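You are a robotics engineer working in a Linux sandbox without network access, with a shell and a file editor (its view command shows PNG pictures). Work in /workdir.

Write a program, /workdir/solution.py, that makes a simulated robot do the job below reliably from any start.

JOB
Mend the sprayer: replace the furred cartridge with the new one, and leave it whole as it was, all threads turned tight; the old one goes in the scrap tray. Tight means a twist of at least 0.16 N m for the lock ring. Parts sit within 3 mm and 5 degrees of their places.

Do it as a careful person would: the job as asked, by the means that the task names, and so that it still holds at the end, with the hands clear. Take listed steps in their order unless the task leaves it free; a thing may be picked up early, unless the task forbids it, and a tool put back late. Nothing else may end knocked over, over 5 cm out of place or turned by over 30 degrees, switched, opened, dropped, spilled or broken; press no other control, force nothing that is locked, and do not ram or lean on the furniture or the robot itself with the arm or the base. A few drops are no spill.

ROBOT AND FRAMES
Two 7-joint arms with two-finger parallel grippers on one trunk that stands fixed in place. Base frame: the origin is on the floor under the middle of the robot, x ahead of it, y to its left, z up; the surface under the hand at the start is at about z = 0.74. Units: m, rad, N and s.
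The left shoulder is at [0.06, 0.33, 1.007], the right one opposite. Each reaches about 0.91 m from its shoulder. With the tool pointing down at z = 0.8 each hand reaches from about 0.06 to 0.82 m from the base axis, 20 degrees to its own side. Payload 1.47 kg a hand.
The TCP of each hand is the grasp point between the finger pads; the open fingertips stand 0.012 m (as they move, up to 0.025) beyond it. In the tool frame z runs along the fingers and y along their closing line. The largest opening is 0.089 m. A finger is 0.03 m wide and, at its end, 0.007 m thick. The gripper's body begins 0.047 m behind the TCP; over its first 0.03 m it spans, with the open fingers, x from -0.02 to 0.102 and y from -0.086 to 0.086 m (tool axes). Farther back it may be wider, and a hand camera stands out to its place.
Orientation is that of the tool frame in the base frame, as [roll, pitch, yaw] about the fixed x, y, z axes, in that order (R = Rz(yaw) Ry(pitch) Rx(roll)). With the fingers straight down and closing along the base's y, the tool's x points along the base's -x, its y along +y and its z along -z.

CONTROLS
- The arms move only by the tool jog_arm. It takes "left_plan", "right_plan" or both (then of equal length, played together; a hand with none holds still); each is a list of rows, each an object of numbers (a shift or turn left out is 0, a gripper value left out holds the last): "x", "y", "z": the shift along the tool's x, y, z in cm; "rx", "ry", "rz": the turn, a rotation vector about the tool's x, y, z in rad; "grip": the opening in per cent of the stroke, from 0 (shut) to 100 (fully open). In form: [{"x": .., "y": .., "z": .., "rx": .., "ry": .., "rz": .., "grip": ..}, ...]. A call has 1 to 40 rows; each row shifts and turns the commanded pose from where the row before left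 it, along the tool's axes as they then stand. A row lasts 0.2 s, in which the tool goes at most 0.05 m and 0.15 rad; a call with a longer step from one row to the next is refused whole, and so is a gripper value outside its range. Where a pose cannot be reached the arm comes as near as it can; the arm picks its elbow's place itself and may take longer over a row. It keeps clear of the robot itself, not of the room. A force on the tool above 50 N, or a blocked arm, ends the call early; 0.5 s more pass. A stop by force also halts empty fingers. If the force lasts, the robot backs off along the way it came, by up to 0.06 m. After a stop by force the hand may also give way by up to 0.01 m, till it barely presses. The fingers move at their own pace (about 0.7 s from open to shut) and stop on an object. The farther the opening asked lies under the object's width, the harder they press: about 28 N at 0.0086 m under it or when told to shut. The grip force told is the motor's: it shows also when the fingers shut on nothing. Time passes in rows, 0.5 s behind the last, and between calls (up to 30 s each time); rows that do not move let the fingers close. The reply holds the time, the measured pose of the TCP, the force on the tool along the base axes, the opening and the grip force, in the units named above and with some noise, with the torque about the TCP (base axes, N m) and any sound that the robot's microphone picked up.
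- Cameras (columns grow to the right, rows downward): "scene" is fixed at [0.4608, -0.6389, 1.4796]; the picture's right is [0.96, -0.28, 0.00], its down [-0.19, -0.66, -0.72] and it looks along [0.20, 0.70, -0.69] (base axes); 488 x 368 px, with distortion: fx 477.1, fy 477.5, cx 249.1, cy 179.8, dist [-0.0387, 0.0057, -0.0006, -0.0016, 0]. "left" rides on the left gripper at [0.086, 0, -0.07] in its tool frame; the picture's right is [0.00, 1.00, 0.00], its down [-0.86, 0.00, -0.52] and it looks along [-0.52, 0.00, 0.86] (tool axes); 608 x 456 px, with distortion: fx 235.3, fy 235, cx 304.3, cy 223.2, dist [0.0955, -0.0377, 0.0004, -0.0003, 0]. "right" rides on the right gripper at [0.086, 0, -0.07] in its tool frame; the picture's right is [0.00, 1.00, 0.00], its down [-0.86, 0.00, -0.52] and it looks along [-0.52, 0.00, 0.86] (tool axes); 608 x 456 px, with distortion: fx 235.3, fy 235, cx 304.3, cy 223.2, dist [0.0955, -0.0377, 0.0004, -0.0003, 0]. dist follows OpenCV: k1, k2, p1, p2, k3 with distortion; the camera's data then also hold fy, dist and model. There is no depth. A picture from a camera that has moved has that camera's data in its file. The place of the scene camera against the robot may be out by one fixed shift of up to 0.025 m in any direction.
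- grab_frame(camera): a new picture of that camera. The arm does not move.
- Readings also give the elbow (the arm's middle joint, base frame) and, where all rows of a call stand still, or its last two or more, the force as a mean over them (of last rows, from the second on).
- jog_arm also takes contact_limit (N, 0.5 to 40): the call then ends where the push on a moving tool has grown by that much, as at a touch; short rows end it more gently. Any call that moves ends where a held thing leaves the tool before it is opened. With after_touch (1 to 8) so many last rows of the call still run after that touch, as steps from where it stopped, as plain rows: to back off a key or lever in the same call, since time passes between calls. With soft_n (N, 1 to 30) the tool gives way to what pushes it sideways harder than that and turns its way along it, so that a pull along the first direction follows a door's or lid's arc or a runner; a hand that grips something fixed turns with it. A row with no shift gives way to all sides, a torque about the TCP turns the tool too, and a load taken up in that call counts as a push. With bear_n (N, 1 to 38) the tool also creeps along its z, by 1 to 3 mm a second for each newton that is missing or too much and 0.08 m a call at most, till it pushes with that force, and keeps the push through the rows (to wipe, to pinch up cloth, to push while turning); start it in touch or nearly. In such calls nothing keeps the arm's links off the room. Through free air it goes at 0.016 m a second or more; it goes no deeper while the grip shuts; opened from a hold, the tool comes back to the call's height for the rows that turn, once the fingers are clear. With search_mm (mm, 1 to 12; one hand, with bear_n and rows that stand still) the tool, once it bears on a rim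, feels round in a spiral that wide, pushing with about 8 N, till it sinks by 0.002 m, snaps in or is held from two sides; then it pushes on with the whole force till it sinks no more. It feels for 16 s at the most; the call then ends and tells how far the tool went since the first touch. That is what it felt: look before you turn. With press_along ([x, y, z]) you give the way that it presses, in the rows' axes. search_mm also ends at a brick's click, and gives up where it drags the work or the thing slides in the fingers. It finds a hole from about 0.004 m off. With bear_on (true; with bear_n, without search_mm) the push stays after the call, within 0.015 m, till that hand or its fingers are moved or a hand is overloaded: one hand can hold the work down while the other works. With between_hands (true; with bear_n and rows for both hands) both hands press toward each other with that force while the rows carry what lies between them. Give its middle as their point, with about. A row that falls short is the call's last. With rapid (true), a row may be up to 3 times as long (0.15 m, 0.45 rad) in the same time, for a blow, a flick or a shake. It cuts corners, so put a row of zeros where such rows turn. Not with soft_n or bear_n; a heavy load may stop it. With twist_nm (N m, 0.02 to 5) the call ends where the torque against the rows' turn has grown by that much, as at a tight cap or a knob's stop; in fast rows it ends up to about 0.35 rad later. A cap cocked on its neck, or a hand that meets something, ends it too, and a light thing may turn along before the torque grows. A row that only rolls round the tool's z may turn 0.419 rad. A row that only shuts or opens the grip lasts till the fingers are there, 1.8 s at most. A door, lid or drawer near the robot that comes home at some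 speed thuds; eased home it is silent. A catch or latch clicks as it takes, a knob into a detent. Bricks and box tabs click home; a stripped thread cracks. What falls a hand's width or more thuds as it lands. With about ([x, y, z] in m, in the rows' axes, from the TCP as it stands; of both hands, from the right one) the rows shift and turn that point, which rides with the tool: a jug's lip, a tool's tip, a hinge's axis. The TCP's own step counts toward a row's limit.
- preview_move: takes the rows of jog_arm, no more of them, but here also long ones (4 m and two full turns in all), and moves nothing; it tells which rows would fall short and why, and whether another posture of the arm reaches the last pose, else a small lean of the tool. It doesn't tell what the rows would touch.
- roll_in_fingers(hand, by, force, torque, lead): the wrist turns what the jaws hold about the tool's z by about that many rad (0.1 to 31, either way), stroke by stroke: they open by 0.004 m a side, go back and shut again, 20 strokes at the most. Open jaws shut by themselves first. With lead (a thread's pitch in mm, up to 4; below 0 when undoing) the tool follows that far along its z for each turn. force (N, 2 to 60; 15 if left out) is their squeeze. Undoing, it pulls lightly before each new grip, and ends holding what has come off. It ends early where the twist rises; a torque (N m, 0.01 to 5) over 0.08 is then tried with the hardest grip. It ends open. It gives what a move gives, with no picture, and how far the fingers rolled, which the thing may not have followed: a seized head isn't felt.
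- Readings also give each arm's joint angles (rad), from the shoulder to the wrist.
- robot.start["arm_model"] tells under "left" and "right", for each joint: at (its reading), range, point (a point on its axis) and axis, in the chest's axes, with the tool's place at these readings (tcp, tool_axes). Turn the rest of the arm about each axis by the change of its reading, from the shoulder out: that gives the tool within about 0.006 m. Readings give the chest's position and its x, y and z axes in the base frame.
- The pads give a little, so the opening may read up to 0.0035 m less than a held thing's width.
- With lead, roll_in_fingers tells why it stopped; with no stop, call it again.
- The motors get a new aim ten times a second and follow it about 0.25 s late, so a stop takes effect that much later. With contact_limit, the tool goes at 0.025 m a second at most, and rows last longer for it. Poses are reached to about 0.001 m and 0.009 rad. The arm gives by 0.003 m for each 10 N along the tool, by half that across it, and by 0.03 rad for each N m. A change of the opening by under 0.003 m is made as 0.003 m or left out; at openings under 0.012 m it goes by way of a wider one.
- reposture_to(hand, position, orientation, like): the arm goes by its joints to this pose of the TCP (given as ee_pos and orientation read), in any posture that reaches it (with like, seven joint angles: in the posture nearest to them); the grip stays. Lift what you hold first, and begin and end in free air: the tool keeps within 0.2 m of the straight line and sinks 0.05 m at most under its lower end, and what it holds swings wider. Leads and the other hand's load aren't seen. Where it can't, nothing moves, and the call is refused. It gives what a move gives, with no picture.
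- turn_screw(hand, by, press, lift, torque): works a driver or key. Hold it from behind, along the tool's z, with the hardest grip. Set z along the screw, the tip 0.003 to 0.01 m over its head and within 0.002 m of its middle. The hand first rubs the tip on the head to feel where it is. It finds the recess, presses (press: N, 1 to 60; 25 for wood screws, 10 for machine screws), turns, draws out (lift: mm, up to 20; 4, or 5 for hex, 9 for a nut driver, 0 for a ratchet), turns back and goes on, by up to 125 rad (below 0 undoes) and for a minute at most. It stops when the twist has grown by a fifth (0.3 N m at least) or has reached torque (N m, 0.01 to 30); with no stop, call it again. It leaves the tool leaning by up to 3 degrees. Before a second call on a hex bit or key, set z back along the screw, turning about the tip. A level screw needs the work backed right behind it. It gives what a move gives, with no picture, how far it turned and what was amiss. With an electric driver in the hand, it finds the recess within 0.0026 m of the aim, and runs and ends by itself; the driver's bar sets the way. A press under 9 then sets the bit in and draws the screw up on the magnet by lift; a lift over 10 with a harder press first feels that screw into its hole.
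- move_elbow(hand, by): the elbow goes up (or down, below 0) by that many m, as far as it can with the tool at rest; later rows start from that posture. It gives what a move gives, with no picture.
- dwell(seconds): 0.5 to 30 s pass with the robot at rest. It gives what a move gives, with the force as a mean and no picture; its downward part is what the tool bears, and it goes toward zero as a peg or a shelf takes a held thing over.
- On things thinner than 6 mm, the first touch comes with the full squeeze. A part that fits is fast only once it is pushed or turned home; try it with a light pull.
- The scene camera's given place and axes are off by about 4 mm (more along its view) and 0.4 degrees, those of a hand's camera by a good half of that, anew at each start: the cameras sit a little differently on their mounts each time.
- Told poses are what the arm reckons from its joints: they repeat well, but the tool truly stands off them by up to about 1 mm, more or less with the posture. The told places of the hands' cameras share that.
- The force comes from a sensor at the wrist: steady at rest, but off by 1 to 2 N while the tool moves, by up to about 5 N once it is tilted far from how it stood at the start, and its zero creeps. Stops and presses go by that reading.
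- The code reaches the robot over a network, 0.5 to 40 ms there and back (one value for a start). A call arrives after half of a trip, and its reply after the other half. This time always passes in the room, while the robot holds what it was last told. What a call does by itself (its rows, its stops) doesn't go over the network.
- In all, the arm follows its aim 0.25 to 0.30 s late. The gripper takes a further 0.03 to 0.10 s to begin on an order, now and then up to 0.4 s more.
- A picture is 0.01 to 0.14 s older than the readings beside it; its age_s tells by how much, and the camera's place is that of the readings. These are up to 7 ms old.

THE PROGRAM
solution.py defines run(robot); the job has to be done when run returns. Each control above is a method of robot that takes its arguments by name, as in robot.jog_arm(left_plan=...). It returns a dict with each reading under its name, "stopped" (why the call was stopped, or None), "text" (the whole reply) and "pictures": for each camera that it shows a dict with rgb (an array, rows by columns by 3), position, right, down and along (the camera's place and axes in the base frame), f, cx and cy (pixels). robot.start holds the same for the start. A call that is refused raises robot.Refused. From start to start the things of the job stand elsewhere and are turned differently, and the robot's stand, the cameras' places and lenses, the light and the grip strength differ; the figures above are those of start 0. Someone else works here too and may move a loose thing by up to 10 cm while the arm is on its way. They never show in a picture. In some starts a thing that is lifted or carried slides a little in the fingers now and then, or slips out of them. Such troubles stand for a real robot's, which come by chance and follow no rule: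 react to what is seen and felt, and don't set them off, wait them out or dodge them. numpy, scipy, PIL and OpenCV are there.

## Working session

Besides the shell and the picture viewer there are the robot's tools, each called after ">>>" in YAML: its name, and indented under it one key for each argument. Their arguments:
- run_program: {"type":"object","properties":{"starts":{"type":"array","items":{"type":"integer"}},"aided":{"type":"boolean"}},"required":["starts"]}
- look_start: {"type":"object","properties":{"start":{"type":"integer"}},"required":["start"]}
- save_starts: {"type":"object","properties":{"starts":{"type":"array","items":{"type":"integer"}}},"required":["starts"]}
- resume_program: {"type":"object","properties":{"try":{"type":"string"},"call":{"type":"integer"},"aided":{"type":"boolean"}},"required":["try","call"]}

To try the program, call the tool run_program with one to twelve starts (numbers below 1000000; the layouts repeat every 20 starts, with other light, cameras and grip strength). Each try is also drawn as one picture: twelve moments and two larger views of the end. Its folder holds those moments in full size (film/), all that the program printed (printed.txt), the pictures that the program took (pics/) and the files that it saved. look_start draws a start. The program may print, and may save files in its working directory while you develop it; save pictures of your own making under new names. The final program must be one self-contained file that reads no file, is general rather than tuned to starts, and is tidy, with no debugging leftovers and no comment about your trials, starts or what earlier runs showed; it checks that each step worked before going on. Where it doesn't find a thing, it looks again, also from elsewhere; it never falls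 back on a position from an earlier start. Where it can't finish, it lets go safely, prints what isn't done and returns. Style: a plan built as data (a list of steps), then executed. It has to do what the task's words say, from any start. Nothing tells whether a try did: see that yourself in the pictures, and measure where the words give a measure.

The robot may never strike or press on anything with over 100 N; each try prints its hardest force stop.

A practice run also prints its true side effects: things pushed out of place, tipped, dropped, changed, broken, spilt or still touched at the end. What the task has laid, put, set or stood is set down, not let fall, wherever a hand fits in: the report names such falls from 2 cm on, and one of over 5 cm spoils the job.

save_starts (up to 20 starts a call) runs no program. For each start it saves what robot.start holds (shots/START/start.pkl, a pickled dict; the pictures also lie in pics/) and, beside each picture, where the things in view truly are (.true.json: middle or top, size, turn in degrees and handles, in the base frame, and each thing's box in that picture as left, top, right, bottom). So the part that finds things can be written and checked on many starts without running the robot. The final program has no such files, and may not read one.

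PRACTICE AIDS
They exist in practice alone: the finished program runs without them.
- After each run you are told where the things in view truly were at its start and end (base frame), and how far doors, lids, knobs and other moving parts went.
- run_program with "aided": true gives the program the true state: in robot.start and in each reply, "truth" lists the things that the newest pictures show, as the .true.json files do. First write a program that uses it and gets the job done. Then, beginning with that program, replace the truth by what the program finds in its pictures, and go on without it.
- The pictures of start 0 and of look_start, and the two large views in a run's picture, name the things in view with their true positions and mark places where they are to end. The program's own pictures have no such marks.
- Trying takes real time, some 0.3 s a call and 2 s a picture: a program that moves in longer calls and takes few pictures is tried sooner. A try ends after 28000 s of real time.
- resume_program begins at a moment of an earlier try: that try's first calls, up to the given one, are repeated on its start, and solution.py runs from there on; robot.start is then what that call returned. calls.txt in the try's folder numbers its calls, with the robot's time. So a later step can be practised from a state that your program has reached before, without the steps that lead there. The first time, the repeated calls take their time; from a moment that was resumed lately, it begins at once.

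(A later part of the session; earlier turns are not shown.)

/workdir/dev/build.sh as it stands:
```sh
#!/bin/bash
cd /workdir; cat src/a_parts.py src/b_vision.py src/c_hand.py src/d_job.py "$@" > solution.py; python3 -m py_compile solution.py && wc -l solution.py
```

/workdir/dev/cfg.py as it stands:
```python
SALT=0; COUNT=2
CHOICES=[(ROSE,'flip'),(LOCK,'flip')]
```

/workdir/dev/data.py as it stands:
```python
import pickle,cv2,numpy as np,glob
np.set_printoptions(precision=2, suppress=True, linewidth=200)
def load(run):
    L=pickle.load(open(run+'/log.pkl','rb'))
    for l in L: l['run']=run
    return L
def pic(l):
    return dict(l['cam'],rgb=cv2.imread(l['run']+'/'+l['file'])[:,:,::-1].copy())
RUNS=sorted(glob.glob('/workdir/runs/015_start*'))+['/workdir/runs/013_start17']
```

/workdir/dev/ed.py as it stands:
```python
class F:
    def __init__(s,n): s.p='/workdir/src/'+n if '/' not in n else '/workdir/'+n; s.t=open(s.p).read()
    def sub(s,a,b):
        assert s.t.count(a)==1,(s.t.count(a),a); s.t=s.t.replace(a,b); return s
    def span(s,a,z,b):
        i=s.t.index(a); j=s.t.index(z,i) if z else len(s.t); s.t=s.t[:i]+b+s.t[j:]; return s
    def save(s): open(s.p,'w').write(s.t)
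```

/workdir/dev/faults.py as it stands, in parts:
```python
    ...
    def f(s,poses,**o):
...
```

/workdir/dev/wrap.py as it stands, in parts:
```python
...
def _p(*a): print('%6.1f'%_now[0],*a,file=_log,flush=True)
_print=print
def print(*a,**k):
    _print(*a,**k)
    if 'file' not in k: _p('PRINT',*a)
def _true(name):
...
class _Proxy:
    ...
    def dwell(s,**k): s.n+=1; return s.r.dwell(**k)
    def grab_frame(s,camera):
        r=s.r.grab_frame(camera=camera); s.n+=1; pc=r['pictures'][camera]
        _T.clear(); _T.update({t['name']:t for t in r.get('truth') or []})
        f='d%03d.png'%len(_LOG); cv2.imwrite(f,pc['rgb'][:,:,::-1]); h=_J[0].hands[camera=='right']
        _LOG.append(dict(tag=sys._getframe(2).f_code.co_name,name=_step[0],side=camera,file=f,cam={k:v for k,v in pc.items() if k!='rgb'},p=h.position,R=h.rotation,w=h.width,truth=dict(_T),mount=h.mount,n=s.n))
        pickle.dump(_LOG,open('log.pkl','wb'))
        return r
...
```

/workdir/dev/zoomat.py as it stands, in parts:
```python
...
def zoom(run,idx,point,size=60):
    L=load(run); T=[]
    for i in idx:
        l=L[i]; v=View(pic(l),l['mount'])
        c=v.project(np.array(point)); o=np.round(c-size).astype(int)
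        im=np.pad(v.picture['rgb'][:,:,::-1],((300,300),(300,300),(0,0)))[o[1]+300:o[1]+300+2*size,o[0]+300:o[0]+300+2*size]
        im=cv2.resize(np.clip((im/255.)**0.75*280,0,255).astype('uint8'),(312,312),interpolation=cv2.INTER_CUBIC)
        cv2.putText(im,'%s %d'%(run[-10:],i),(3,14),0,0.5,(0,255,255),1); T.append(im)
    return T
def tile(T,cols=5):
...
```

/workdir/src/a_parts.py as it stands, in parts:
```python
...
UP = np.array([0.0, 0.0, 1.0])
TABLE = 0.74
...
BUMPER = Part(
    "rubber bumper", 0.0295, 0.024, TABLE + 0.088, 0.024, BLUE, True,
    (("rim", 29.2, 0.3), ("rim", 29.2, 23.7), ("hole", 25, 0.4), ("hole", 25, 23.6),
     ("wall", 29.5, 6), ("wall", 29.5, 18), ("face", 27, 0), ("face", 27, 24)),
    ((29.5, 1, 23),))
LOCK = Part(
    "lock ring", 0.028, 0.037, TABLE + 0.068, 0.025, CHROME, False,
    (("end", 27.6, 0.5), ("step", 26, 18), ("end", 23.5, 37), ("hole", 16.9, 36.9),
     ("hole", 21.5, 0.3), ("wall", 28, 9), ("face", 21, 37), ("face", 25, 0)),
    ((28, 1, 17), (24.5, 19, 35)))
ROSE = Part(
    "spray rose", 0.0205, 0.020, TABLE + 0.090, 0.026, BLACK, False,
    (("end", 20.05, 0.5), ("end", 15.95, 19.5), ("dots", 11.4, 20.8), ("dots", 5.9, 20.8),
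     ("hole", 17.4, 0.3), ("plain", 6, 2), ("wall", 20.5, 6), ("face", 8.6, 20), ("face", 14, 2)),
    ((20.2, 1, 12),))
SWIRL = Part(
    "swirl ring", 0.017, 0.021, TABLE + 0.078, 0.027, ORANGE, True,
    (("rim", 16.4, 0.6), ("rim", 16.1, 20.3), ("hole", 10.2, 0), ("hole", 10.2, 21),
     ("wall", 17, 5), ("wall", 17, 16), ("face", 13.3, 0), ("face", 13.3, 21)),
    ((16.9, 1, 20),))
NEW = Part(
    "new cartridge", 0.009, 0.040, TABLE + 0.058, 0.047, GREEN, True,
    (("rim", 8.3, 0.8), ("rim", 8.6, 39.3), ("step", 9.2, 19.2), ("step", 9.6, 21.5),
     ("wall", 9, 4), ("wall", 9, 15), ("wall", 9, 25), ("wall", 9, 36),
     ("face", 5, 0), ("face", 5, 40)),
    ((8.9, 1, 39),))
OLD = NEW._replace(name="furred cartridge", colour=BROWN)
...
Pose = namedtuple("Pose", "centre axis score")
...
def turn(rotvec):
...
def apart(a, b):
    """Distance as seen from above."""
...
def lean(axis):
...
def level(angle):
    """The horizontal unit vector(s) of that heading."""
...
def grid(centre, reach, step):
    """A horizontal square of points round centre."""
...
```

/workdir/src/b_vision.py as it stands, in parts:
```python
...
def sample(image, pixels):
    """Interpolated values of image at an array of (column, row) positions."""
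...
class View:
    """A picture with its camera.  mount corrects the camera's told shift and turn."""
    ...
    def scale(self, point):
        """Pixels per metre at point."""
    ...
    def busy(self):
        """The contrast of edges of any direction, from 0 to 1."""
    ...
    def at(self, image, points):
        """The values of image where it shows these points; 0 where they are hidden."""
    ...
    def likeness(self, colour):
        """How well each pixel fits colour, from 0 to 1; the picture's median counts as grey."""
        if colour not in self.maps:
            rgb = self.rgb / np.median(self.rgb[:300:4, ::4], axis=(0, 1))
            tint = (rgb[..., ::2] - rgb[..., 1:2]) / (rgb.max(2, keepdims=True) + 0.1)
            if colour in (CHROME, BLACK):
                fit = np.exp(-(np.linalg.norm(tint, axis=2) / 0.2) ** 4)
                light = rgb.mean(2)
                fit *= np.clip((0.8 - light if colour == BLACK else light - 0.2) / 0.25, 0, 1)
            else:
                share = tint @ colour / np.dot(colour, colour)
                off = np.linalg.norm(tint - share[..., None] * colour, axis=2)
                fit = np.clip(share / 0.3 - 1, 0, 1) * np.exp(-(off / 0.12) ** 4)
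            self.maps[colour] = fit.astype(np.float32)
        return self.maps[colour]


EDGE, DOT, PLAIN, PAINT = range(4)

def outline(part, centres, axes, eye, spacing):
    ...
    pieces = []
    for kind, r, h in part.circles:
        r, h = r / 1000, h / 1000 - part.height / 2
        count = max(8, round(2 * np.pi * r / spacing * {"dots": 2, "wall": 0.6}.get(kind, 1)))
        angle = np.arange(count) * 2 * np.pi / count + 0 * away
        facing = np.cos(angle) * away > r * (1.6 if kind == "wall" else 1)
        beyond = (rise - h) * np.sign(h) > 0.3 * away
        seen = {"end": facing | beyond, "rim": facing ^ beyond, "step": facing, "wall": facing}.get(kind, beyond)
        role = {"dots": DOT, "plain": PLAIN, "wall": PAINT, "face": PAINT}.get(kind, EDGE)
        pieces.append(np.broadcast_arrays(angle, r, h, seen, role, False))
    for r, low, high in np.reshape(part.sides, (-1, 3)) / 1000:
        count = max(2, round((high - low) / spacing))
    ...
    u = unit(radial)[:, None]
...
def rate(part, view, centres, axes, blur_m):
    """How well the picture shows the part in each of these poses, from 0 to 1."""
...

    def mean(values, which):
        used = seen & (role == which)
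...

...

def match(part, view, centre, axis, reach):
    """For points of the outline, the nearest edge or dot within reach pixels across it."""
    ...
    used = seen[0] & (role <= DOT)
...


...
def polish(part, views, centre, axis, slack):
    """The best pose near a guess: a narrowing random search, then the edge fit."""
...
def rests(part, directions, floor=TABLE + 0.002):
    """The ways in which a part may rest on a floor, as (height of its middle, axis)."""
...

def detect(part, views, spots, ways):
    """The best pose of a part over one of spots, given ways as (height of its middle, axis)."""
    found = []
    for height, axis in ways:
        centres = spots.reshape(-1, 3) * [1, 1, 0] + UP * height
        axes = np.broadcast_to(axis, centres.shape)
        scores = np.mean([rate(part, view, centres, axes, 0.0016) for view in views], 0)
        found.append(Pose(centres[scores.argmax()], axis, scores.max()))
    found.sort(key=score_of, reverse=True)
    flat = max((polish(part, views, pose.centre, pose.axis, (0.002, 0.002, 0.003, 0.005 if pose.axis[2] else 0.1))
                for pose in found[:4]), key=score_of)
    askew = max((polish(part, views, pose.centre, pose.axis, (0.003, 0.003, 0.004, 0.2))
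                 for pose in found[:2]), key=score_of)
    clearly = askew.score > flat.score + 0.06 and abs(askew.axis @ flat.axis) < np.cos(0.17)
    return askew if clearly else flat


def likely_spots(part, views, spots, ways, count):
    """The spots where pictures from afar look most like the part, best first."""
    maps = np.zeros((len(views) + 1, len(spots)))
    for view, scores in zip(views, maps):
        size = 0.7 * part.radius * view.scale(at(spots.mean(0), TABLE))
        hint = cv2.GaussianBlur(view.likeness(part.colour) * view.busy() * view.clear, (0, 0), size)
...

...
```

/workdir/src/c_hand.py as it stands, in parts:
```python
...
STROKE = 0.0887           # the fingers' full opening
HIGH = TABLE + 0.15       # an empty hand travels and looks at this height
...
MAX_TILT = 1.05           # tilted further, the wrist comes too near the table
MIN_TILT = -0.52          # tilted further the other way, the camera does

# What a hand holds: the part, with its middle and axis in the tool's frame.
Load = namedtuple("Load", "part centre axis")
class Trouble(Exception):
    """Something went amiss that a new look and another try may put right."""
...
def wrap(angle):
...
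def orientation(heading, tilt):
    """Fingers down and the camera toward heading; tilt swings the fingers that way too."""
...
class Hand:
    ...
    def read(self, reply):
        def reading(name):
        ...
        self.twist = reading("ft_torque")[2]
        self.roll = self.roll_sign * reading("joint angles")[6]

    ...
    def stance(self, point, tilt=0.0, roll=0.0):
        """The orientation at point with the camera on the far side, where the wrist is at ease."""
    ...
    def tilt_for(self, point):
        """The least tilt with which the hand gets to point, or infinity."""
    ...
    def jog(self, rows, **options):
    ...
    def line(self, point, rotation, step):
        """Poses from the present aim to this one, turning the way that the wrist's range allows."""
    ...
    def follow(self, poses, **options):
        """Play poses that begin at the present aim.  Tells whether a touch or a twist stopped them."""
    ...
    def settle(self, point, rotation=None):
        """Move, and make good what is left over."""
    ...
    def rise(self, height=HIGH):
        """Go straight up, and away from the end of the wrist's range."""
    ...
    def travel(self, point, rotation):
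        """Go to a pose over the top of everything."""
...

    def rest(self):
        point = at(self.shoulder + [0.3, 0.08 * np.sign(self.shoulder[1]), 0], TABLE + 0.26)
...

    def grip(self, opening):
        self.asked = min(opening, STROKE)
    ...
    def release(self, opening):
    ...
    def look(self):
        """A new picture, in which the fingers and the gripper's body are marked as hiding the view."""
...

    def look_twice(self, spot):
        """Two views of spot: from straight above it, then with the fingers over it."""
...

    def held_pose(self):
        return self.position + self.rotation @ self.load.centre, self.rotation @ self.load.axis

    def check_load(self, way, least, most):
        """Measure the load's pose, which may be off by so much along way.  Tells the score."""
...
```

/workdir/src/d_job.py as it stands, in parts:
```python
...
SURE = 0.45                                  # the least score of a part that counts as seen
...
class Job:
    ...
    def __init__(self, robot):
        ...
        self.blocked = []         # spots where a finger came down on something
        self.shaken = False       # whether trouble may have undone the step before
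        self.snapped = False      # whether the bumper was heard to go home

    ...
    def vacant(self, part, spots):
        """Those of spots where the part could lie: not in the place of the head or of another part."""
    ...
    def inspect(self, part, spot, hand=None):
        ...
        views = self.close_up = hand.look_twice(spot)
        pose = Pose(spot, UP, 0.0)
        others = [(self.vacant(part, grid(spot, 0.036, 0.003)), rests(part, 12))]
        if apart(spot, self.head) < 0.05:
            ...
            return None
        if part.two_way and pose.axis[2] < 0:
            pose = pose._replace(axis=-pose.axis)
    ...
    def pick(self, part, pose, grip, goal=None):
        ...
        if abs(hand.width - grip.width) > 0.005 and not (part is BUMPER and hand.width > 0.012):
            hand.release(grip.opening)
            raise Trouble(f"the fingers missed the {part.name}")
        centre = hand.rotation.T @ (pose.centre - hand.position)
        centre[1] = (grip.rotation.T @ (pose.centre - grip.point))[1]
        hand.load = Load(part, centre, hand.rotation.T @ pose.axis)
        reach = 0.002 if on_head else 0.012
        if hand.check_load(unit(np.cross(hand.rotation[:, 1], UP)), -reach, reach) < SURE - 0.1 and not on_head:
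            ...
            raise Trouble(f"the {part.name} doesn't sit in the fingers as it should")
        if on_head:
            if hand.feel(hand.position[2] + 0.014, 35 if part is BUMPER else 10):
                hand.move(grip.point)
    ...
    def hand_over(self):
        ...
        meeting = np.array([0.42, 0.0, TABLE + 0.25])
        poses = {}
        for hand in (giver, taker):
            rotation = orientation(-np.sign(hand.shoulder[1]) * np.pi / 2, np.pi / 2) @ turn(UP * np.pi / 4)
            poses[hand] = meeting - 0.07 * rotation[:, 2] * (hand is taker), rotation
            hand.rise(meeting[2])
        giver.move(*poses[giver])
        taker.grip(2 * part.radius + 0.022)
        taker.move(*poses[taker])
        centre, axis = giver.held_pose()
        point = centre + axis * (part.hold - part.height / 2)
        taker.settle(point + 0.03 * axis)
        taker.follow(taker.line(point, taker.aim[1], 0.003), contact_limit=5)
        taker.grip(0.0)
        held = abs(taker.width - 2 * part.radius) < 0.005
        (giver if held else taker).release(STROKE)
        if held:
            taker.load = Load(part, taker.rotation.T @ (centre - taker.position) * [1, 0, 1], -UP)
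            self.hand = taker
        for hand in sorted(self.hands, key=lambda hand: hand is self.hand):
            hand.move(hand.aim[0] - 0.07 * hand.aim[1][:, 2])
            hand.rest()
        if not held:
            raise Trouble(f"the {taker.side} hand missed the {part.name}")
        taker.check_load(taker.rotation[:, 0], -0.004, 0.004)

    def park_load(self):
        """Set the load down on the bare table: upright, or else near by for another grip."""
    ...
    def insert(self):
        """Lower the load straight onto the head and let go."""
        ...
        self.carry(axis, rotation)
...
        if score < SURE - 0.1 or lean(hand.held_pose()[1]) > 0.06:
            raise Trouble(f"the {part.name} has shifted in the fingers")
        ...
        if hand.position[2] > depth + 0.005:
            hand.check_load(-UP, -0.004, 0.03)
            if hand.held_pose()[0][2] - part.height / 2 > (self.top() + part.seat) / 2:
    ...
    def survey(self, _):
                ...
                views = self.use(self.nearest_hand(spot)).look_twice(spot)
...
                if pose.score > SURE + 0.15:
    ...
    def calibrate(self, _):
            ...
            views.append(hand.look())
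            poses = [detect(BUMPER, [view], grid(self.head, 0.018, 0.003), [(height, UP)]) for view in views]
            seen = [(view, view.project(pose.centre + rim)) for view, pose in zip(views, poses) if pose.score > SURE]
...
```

View /workdir/pics/v.png

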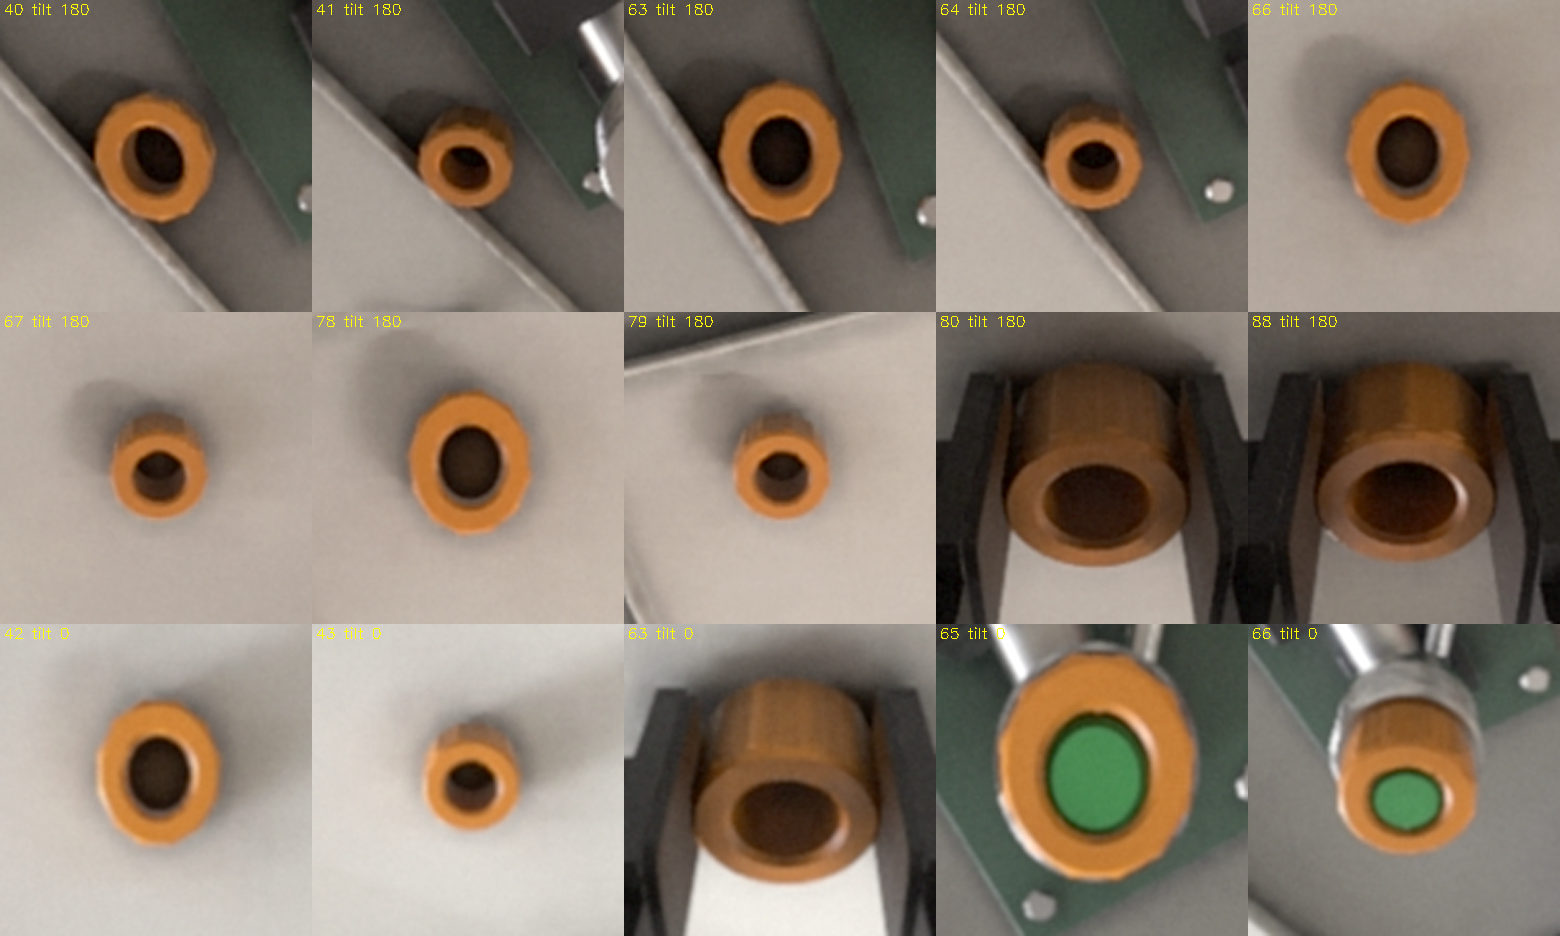

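```bash
cd /workdir; sed -i 's/o=np.round(c-size).astype(int)/o=np.clip(np.round(c-size).astype(int),-250,600)/' dev/zoomat.py; python3 - <<'E'
import sys; sys.path.insert(0,'/workdir/dev')
from zoomat import *
tile(zoom('runs/019_start2',[51,52,55,56],[.565,.039,.75])+zoom('runs/018_start7',[55,56],[.673,-.247,.753])+zoom('runs/018_start5',[56,57],[.518,.09,.764])+zoom('runs/018_start5',[61,62],[.565,-.012,.825])+zoom('runs/018_start5',[100,101],[.374,-.023,.75])+zoom('runs/019_start7',[72,68,69],[.473,-.033,.75],75)[:2],5)
E
```

```text
(no output)
```

View /workdir/pics/v.png

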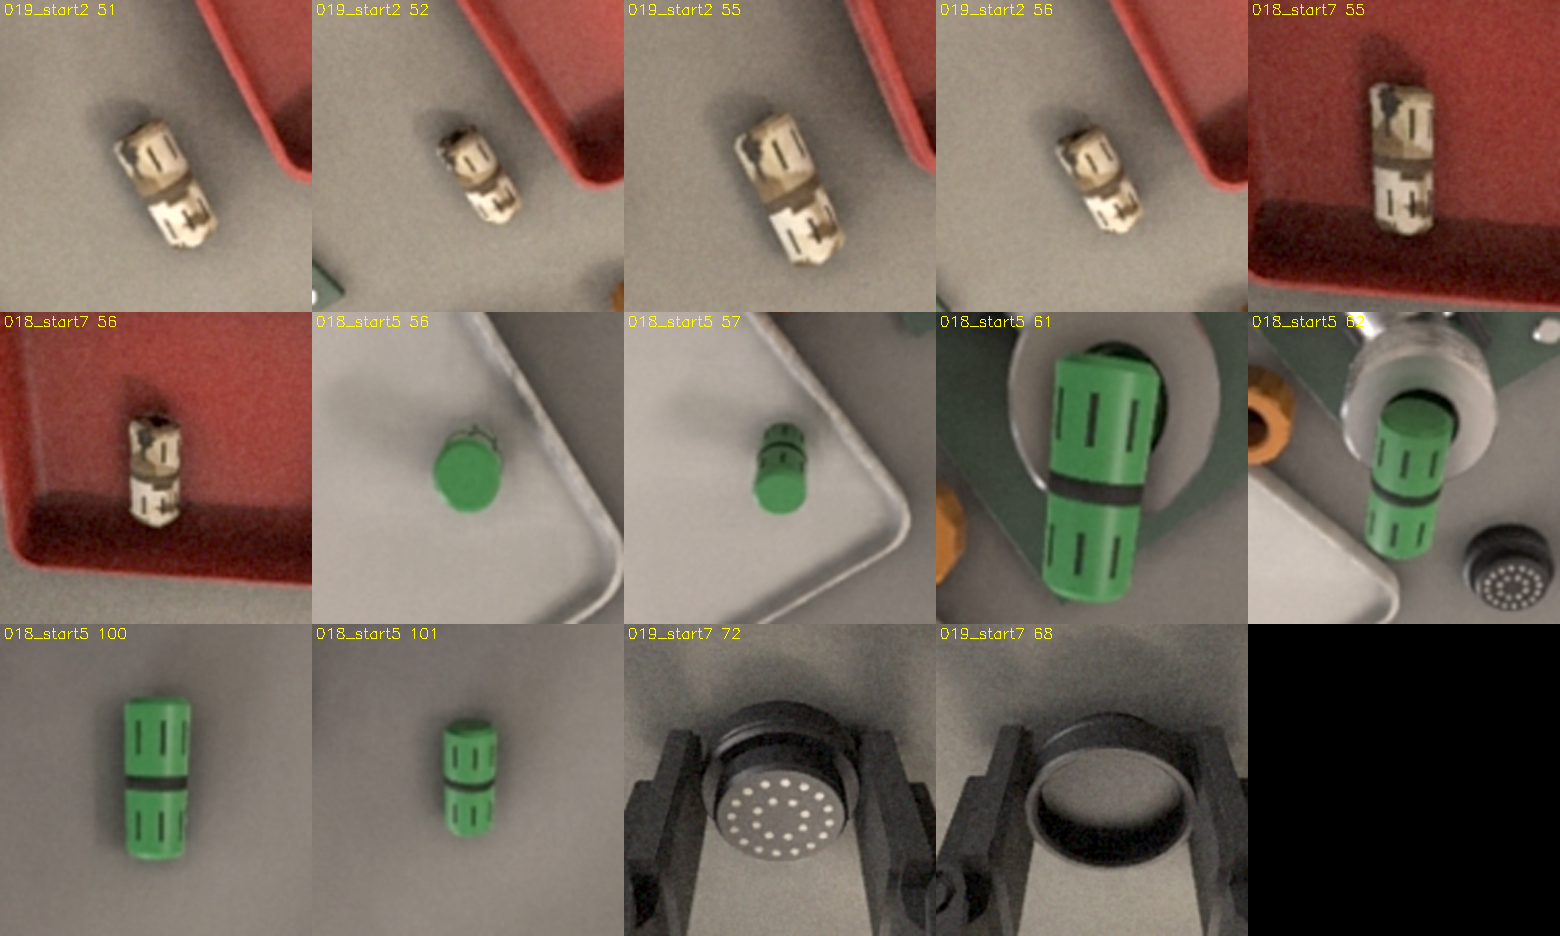

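```bash
cd /workdir; python3 - <<'E'
import sys; sys.path.insert(0,'/workdir/dev')
from ed import F
b=F('b_vision.py')
b.span('def detect(','def likely_spots(','''def detect(part, views, spots, ways):
    """Likely poses of a part over spots, given ways to rest as (height of its middle, axis)."""
    found = []
    for height, axis in ways:
        centres = spots.reshape(-1, 3) * [1, 1, 0] + UP * height
        axes = np.broadcast_to(axis, centres.shape)
        scores = np.mean([rate(part, view, centres, axes, 0.0016) for view in views], 0)
        found.append(Pose(centres[scores.argmax()], axis, scores.max()))
    found.sort(key=score_of, reverse=True)
    poses = []
    for upright, count, slack in ((True, 2, 0.005), (False, 2, 0.1)):
        guesses = [pose for pose in found if bool(pose.axis[2]) == upright][:count]
        poses += [polish(part, views, pose.centre, pose.axis, (0.002, 0.002, 0.003, slack)) for pose in guesses]
    # A pose that leans has to explain the pictures clearly better than one that doesn't.
    for guess in found[:2]:
        askew = polish(part, views, guess.centre, guess.axis, (0.003, 0.003, 0.004, 0.2))
        if abs(lean(askew.axis) - lean(guess.axis)) > 0.17:
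            poses.append(askew._replace(score=askew.score - 0.06))
    return poses


''')
b.sub('''                fit = np.clip(share / 0.3 - 1, 0, 1) * np.exp(-(off / 0.12) ** 4)
''','''                fit = np.clip(share / 0.3 - 1, 0, 1)
                if colour == FUR:
                    fit = np.maximum(fit, np.clip(share / 0.3 + 0.5, 0, 1) * self.busy())
                fit *= np.exp(-(off / 0.12) ** 4)
''').save()
a=F('a_parts.py'); a.t=a.t.replace('BROWN','FUR'); a.save()
c=F('c_hand.py')
c.sub('''MIN_TILT = -0.52          # tilted further the other way, the camera does
''','''MIN_TILT = -0.52          # tilted further the other way, the camera does
AT_EASE = [0.0, -0.6, 0.0, 2.5, 0.0, 1.3, 0.0]     # joint angles far from their ends
''')
c.sub('''        self.roll = self.roll_sign * reading("joint angles")[6]''','''        self.joints = reading("joint angles")
        self.roll = self.roll_sign * self.joints[6]''')
c.span('    def rest(self):','    def grip(','''    def swing(self, point, rotation):
        """Go through free air to a pose high over the table, in the easiest posture."""
        self.rise(TABLE + 0.25)
        angles = Rotation.from_matrix(rotation).as_euler("xyz")
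        self.read(self.robot.reposture_to(hand=self.side, position=point.tolist(), orientation=angles.tolist(), like=AT_EASE))
        self.aim = self.position, self.rotation

    def rest(self):
        point = at(self.shoulder + [0.3, 0.08 * np.sign(self.shoulder[1]), 0], TABLE + 0.26)
        self.swing(point, self.stance(point))

''')
c.span('    def look_twice(','    def held_pose(','''    def look_round(self, spot):
        """Three views of spot: from straight above it, from one side, and with the fingers over it."""
        if abs(self.joints[:6:2]).max() > 2:
            self.rest()
        rotation = self.stance(spot, min(self.tilt_for(at(spot, HIGH)), 0.7))
        if self.width < 0.075:
            self.rise()
            self.grip(STROKE)
        views = []
        for back, aside in ((0.075, 0), (0.04, 0.08), (0, 0)):
            heading = self.heading(spot)
            point = spot - back * level(heading) + aside * np.sign(self.shoulder[1]) * level(heading + np.pi / 2)
            self.travel(at(point, HIGH), rotation)
            views.append(self.look())
        return views

''')
c.span('    def check_load(',None,'''    def check_load(self, slide=0.004):
        """Measure anew where the part sits in the fingers, given how far it may have slid down."""
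        part, view = self.load.part, self.look()
        centre, axis = self.held_pose()
        drops = np.arange(-0.004, slide, 0.001)
        centres = centre - UP * drops[:, None]
        scores = rate(part, view, centres, np.broadcast_to(axis, centres.shape), 0.0008) - 3 * abs(drops)
        pose = polish(part, [view], centres[scores.argmax()], axis, (0.0005, 0.0005, 0.002, 0.015))
        self.load = Load(part, self.rotation.T @ (pose.centre - self.position), self.rotation.T @ pose.axis)
        return pose.score
''').save()
d=F('d_job.py')
d.t=d.t.replace('look_twice','look_round')
d.span('''        pose = Pose(spot, UP, 0.0)
        others''','''        if part.two_way and pose.axis[2] < 0''','''        poses = []
        searches = [(self.vacant(part, grid(spot, 0.036, 0.003)), rests(part, 12))]
        if apart(spot, self.head) < 0.05:
            axis, seated, top = self.axis[hand], part.seat + part.height / 2, self.top(part)
            pose = polish(part, views, at(axis, seated + 0.001), UP, (0.0007, 0.0007, 0.004, 0.02))
            poses.append(pose._replace(score=pose.score + 0.05))
            stuck = [(height, UP) for height in np.arange(seated + 0.005, top + part.height / 2, 0.005)]
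            searches.append((grid(axis, 0.021, 0.003), stuck + rests(part, 8, top)))

        def credit(pose):
            return pose.score - 0.1 * sum(np.linalg.norm(pose.centre - missed) < 0.008 for missed in self.misses)

        if not poses or credit(poses[0]) < 0.75:
            poses += [pose for spots, ways in searches if spots.size for pose in detect(part, views, spots, ways)]
        pose = max(poses, key=credit, default=None)
        if not pose or credit(pose) < SURE:
            return None
''')
d.sub('''        self.shaken = False       #''','''        self.misses = []          # where the fingers didn't find the part of this step
        self.shaken = False       #''')
d.sub('''        self.shaken = False
        for _ in range(10)''','''        self.shaken, self.misses = False, []
        for _ in range(10)''')
d.sub('''            hand.release(grip.opening)
            raise Trouble(f"the fingers missed the {part.name}")''','''            hand.release(grip.opening)
            self.misses.append(pose.centre)
            raise Trouble(f"the fingers missed the {part.name}")''')
d.span('''        reach = 0.002 if on_head''','''        if on_head:
            if hand.feel''','''        hand.check_load()
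''')
d.span('''        poses = {}
        for hand in (giver''','    def park_load(','''        for hand in (giver, taker):
            rotation = orientation(-np.sign(hand.shoulder[1]) * np.pi / 2, np.pi / 2) @ turn(UP * np.pi / 4)
            hand.swing(meeting - 0.15 * rotation[:, 2], rotation)
        try:
            taker.grip(2 * part.radius + 0.022)
            giver.settle(meeting)
            centre, axis = giver.held_pose()
            point = centre + axis * (part.hold - part.height / 2)
            taker.settle(point + 0.03 * axis)
            taker.follow(taker.line(point, taker.aim[1], 0.003), contact_limit=5)
            taker.grip(0.0)
            if abs(taker.width - 2 * part.radius) > 0.005:
                raise Trouble(f"the {taker.side} hand missed the {part.name}")
            taker.load = Load(part, taker.rotation.T @ (centre - taker.position) * [0, 0, 1], -UP)
            self.hand, giver.load = taker, None
        finally:
            for hand in sorted(self.hands, key=lambda hand: hand is self.hand):
                if not hand.load:
                    hand.release(STROKE)
                hand.jog([{"z": -2.5}] * 4)
                hand.rest()

''')
d.sub('''        score = hand.check_load(-UP, -0.004, 0.016)
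        if score < SURE - 0.1 or lean(hand.held_pose()[1]) > 0.06:''','''        if hand.check_load(0.016) < 0.2 or lean(hand.held_pose()[1]) > 0.06:''')
d.sub('hand.check_load(-UP, -0.004, 0.03)','hand.check_load(0.03)')
d.sub('''                pose = detect(BUMPER, views[1:], grid(spot, 0.03, 0.003), seat)''','''                pose = max(detect(BUMPER, views[2:], grid(spot, 0.03, 0.003), seat), key=score_of)''')
d.sub('''[detect(BUMPER, [view], grid(self.head, 0.018, 0.003), [(height, UP)]) for view in views]''','''[detect(BUMPER, [view], grid(self.head, 0.018, 0.003), [(height, UP)])[0] for view in views]''')
d.sub('''                pose = max(detect(BUMPER, views[2:], grid(spot, 0.03, 0.003), seat), key=score_of)''','''                pose = detect(BUMPER, views[2:], grid(spot, 0.03, 0.003), seat)[0]''')
d.save()
w=F('dev/wrap.py')
w.sub('''    def grab_frame''','''    def reposture_to(s,**k):
        r=s.r.reposture_to(**k); s.n+=1; s.last=r; _now[0]=r['t']; _p('swing',k['hand'][0],r[k['hand']+'_ee_pos'],r[k['hand']+'_joint angles'],r['stopped']); return r
    def grab_frame''').save()
E
cat > dev/t9.py <<'E'
import sys; sys.path.insert(0,'/workdir/dev')
from data import *
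exec(open('/workdir/src/a_parts.py').read()+open('/workdir/src/b_vision.py').read())
for run,idx,part,c in (('019_start2',(51,52),OLD,(.565,.039,0)),('019_start2',(55,56),OLD,(.565,.039,0)),('018_start7',(55,56),OLD,(.673,-.247,0)),('018_start5',(51,52),OLD,(.59,-.26,0)),('018_start5',(100,101),NEW,(.374,-.023,0))):
    L=load('runs/'+run); V=[View(pic(L[k]),L[k]['mount']) for k in idx]
    P=detect(part,V,grid(np.array(c),0.03,0.003),rests(part,12))
    print(run,['%.2f(%.0f) %s'%(p.score,np.degrees(lean(p.axis)),np.round((p.centre-c)*1000)) for p in P])
E
python3 dev/t9.py;  dev/build.sh dev/wrap.py dev/faults.py dev/cfg.py
```

```text
019_start2 ['0.48(0) [  0.  -0. 760.]', '0.56(91) [ -9.   2. 750.]', '0.57(90) [ -9.   2. 749.]', '0.62(24) [  1.   0. 758.]']
019_start2 ['0.57(0) [  1.  -0. 758.]', '0.55(89) [ -9.   2. 748.]', '0.53(91) [ -9.   2. 748.]', '0.63(19) [  0.   1. 756.]']
018_start7 ['0.48(0) [  9.   0. 760.]', '0.57(93) [ -1.   1. 752.]', '0.56(100) [ -2.   1. 752.]', '0.70(18) [  8.   0. 760.]']
018_start5 ['0.53(0) [ -2.   0. 762.]', '0.15(89) [  5.   4. 752.]', '0.17(90) [  5.   4. 751.]']
018_start5 ['0.57(0) [  7.  -9. 761.]', '0.70(90) [  0.  -1. 748.]', '0.70(90) [  0.  -1. 748.]', '0.54(14) [  7.  -8. 756.]']
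1310 solution.py
```

```bash
cd /workdir; python3 - <<'E'
import sys; sys.path.insert(0,'/workdir/dev')
from ed import F
b=F('b_vision.py')
b.sub("EDGE, DOT, PLAIN, PAINT = range(4)","EDGE, RIM, DOT, PLAIN, PAINT = range(5)")
b.sub('''{"dots": DOT, "plain"''','''{"rim": RIM, "dots": DOT, "plain"''')
b.span('''    def mean(values, which):''','def match(','''    def mean(values, *roles):
        used = seen & np.isin(role, roles)
        return (values * clear * used).sum(1) / (used.sum(1) + 1e-9)

    likeness, busy = view.likeness(part.colour), sample(view.busy(), pixels)
    # A rim can't be where the part's colour goes on to both sides of it.
    aside = 0.003 * view.scale(centres[0]) * normals
    inside = (role == RIM) * np.minimum(sample(likeness, pixels + aside), sample(likeness, pixels - aside))
    shape = mean(np.tanh(contrast / 0.08) * (1 - inside), EDGE, RIM)
    pattern = 1 - 0.6 * (mean(1 - busy, DOT) + mean(busy, PLAIN))
    return shape * pattern * (0.2 + 0.8 * mean(sample(likeness, pixels), PAINT))


''').save()
E
python3 dev/t9.py;  dev/build.sh dev/wrap.py dev/faults.py dev/cfg.py
```

```text
019_start2 ['0.45(0) [  1.  -0. 760.]', '0.54(91) [ -9.   2. 750.]', '0.55(90) [ -9.   2. 749.]']
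019_start2 ['0.45(0) [  1.  -0. 759.]', '0.50(89) [ -9.   2. 748.]', '0.48(91) [ -9.   2. 749.]', '0.58(18) [  0.   1. 755.]']
018_start7 ['0.46(0) [  9.   0. 761.]', '0.57(93) [ -1.   1. 752.]', '0.56(94) [ -2.   1. 750.]', '0.65(18) [  8.   0. 760.]']
018_start5 ['0.53(0) [ -2.   0. 762.]', '0.17(90) [  5.   4. 751.]', '0.16(90) [  5.   4. 751.]']
018_start5 ['0.55(0) [  7.  -9. 760.]', '0.69(90) [  0.  -1. 748.]', '0.69(90) [  0.  -1. 748.]']
1313 solution.py
```

```bash
cd /workdir; cat > dev/cfg.py <<'E'
SALT=1; COUNT=5
CHOICES=[(p,ph) for p in (BUMPER,LOCK,ROSE,SWIRL) for ph in ('in','out')]+[(OLD,'out'),(NEW,'in')]
E
python3 - <<'E'
import sys; sys.path.insert(0,'/workdir/dev')
from ed import F
w=F('dev/wrap.py')
w.sub("""    _print(*a,**k)
    if 'file'""","""    if not str(a[0]).startswith('  '): _print(str(a[0])[:90])
    if 'file'""").save()
E
dev/build.sh dev/wrap.py dev/faults.py dev/cfg.py
```

```text
1313 solution.py
```

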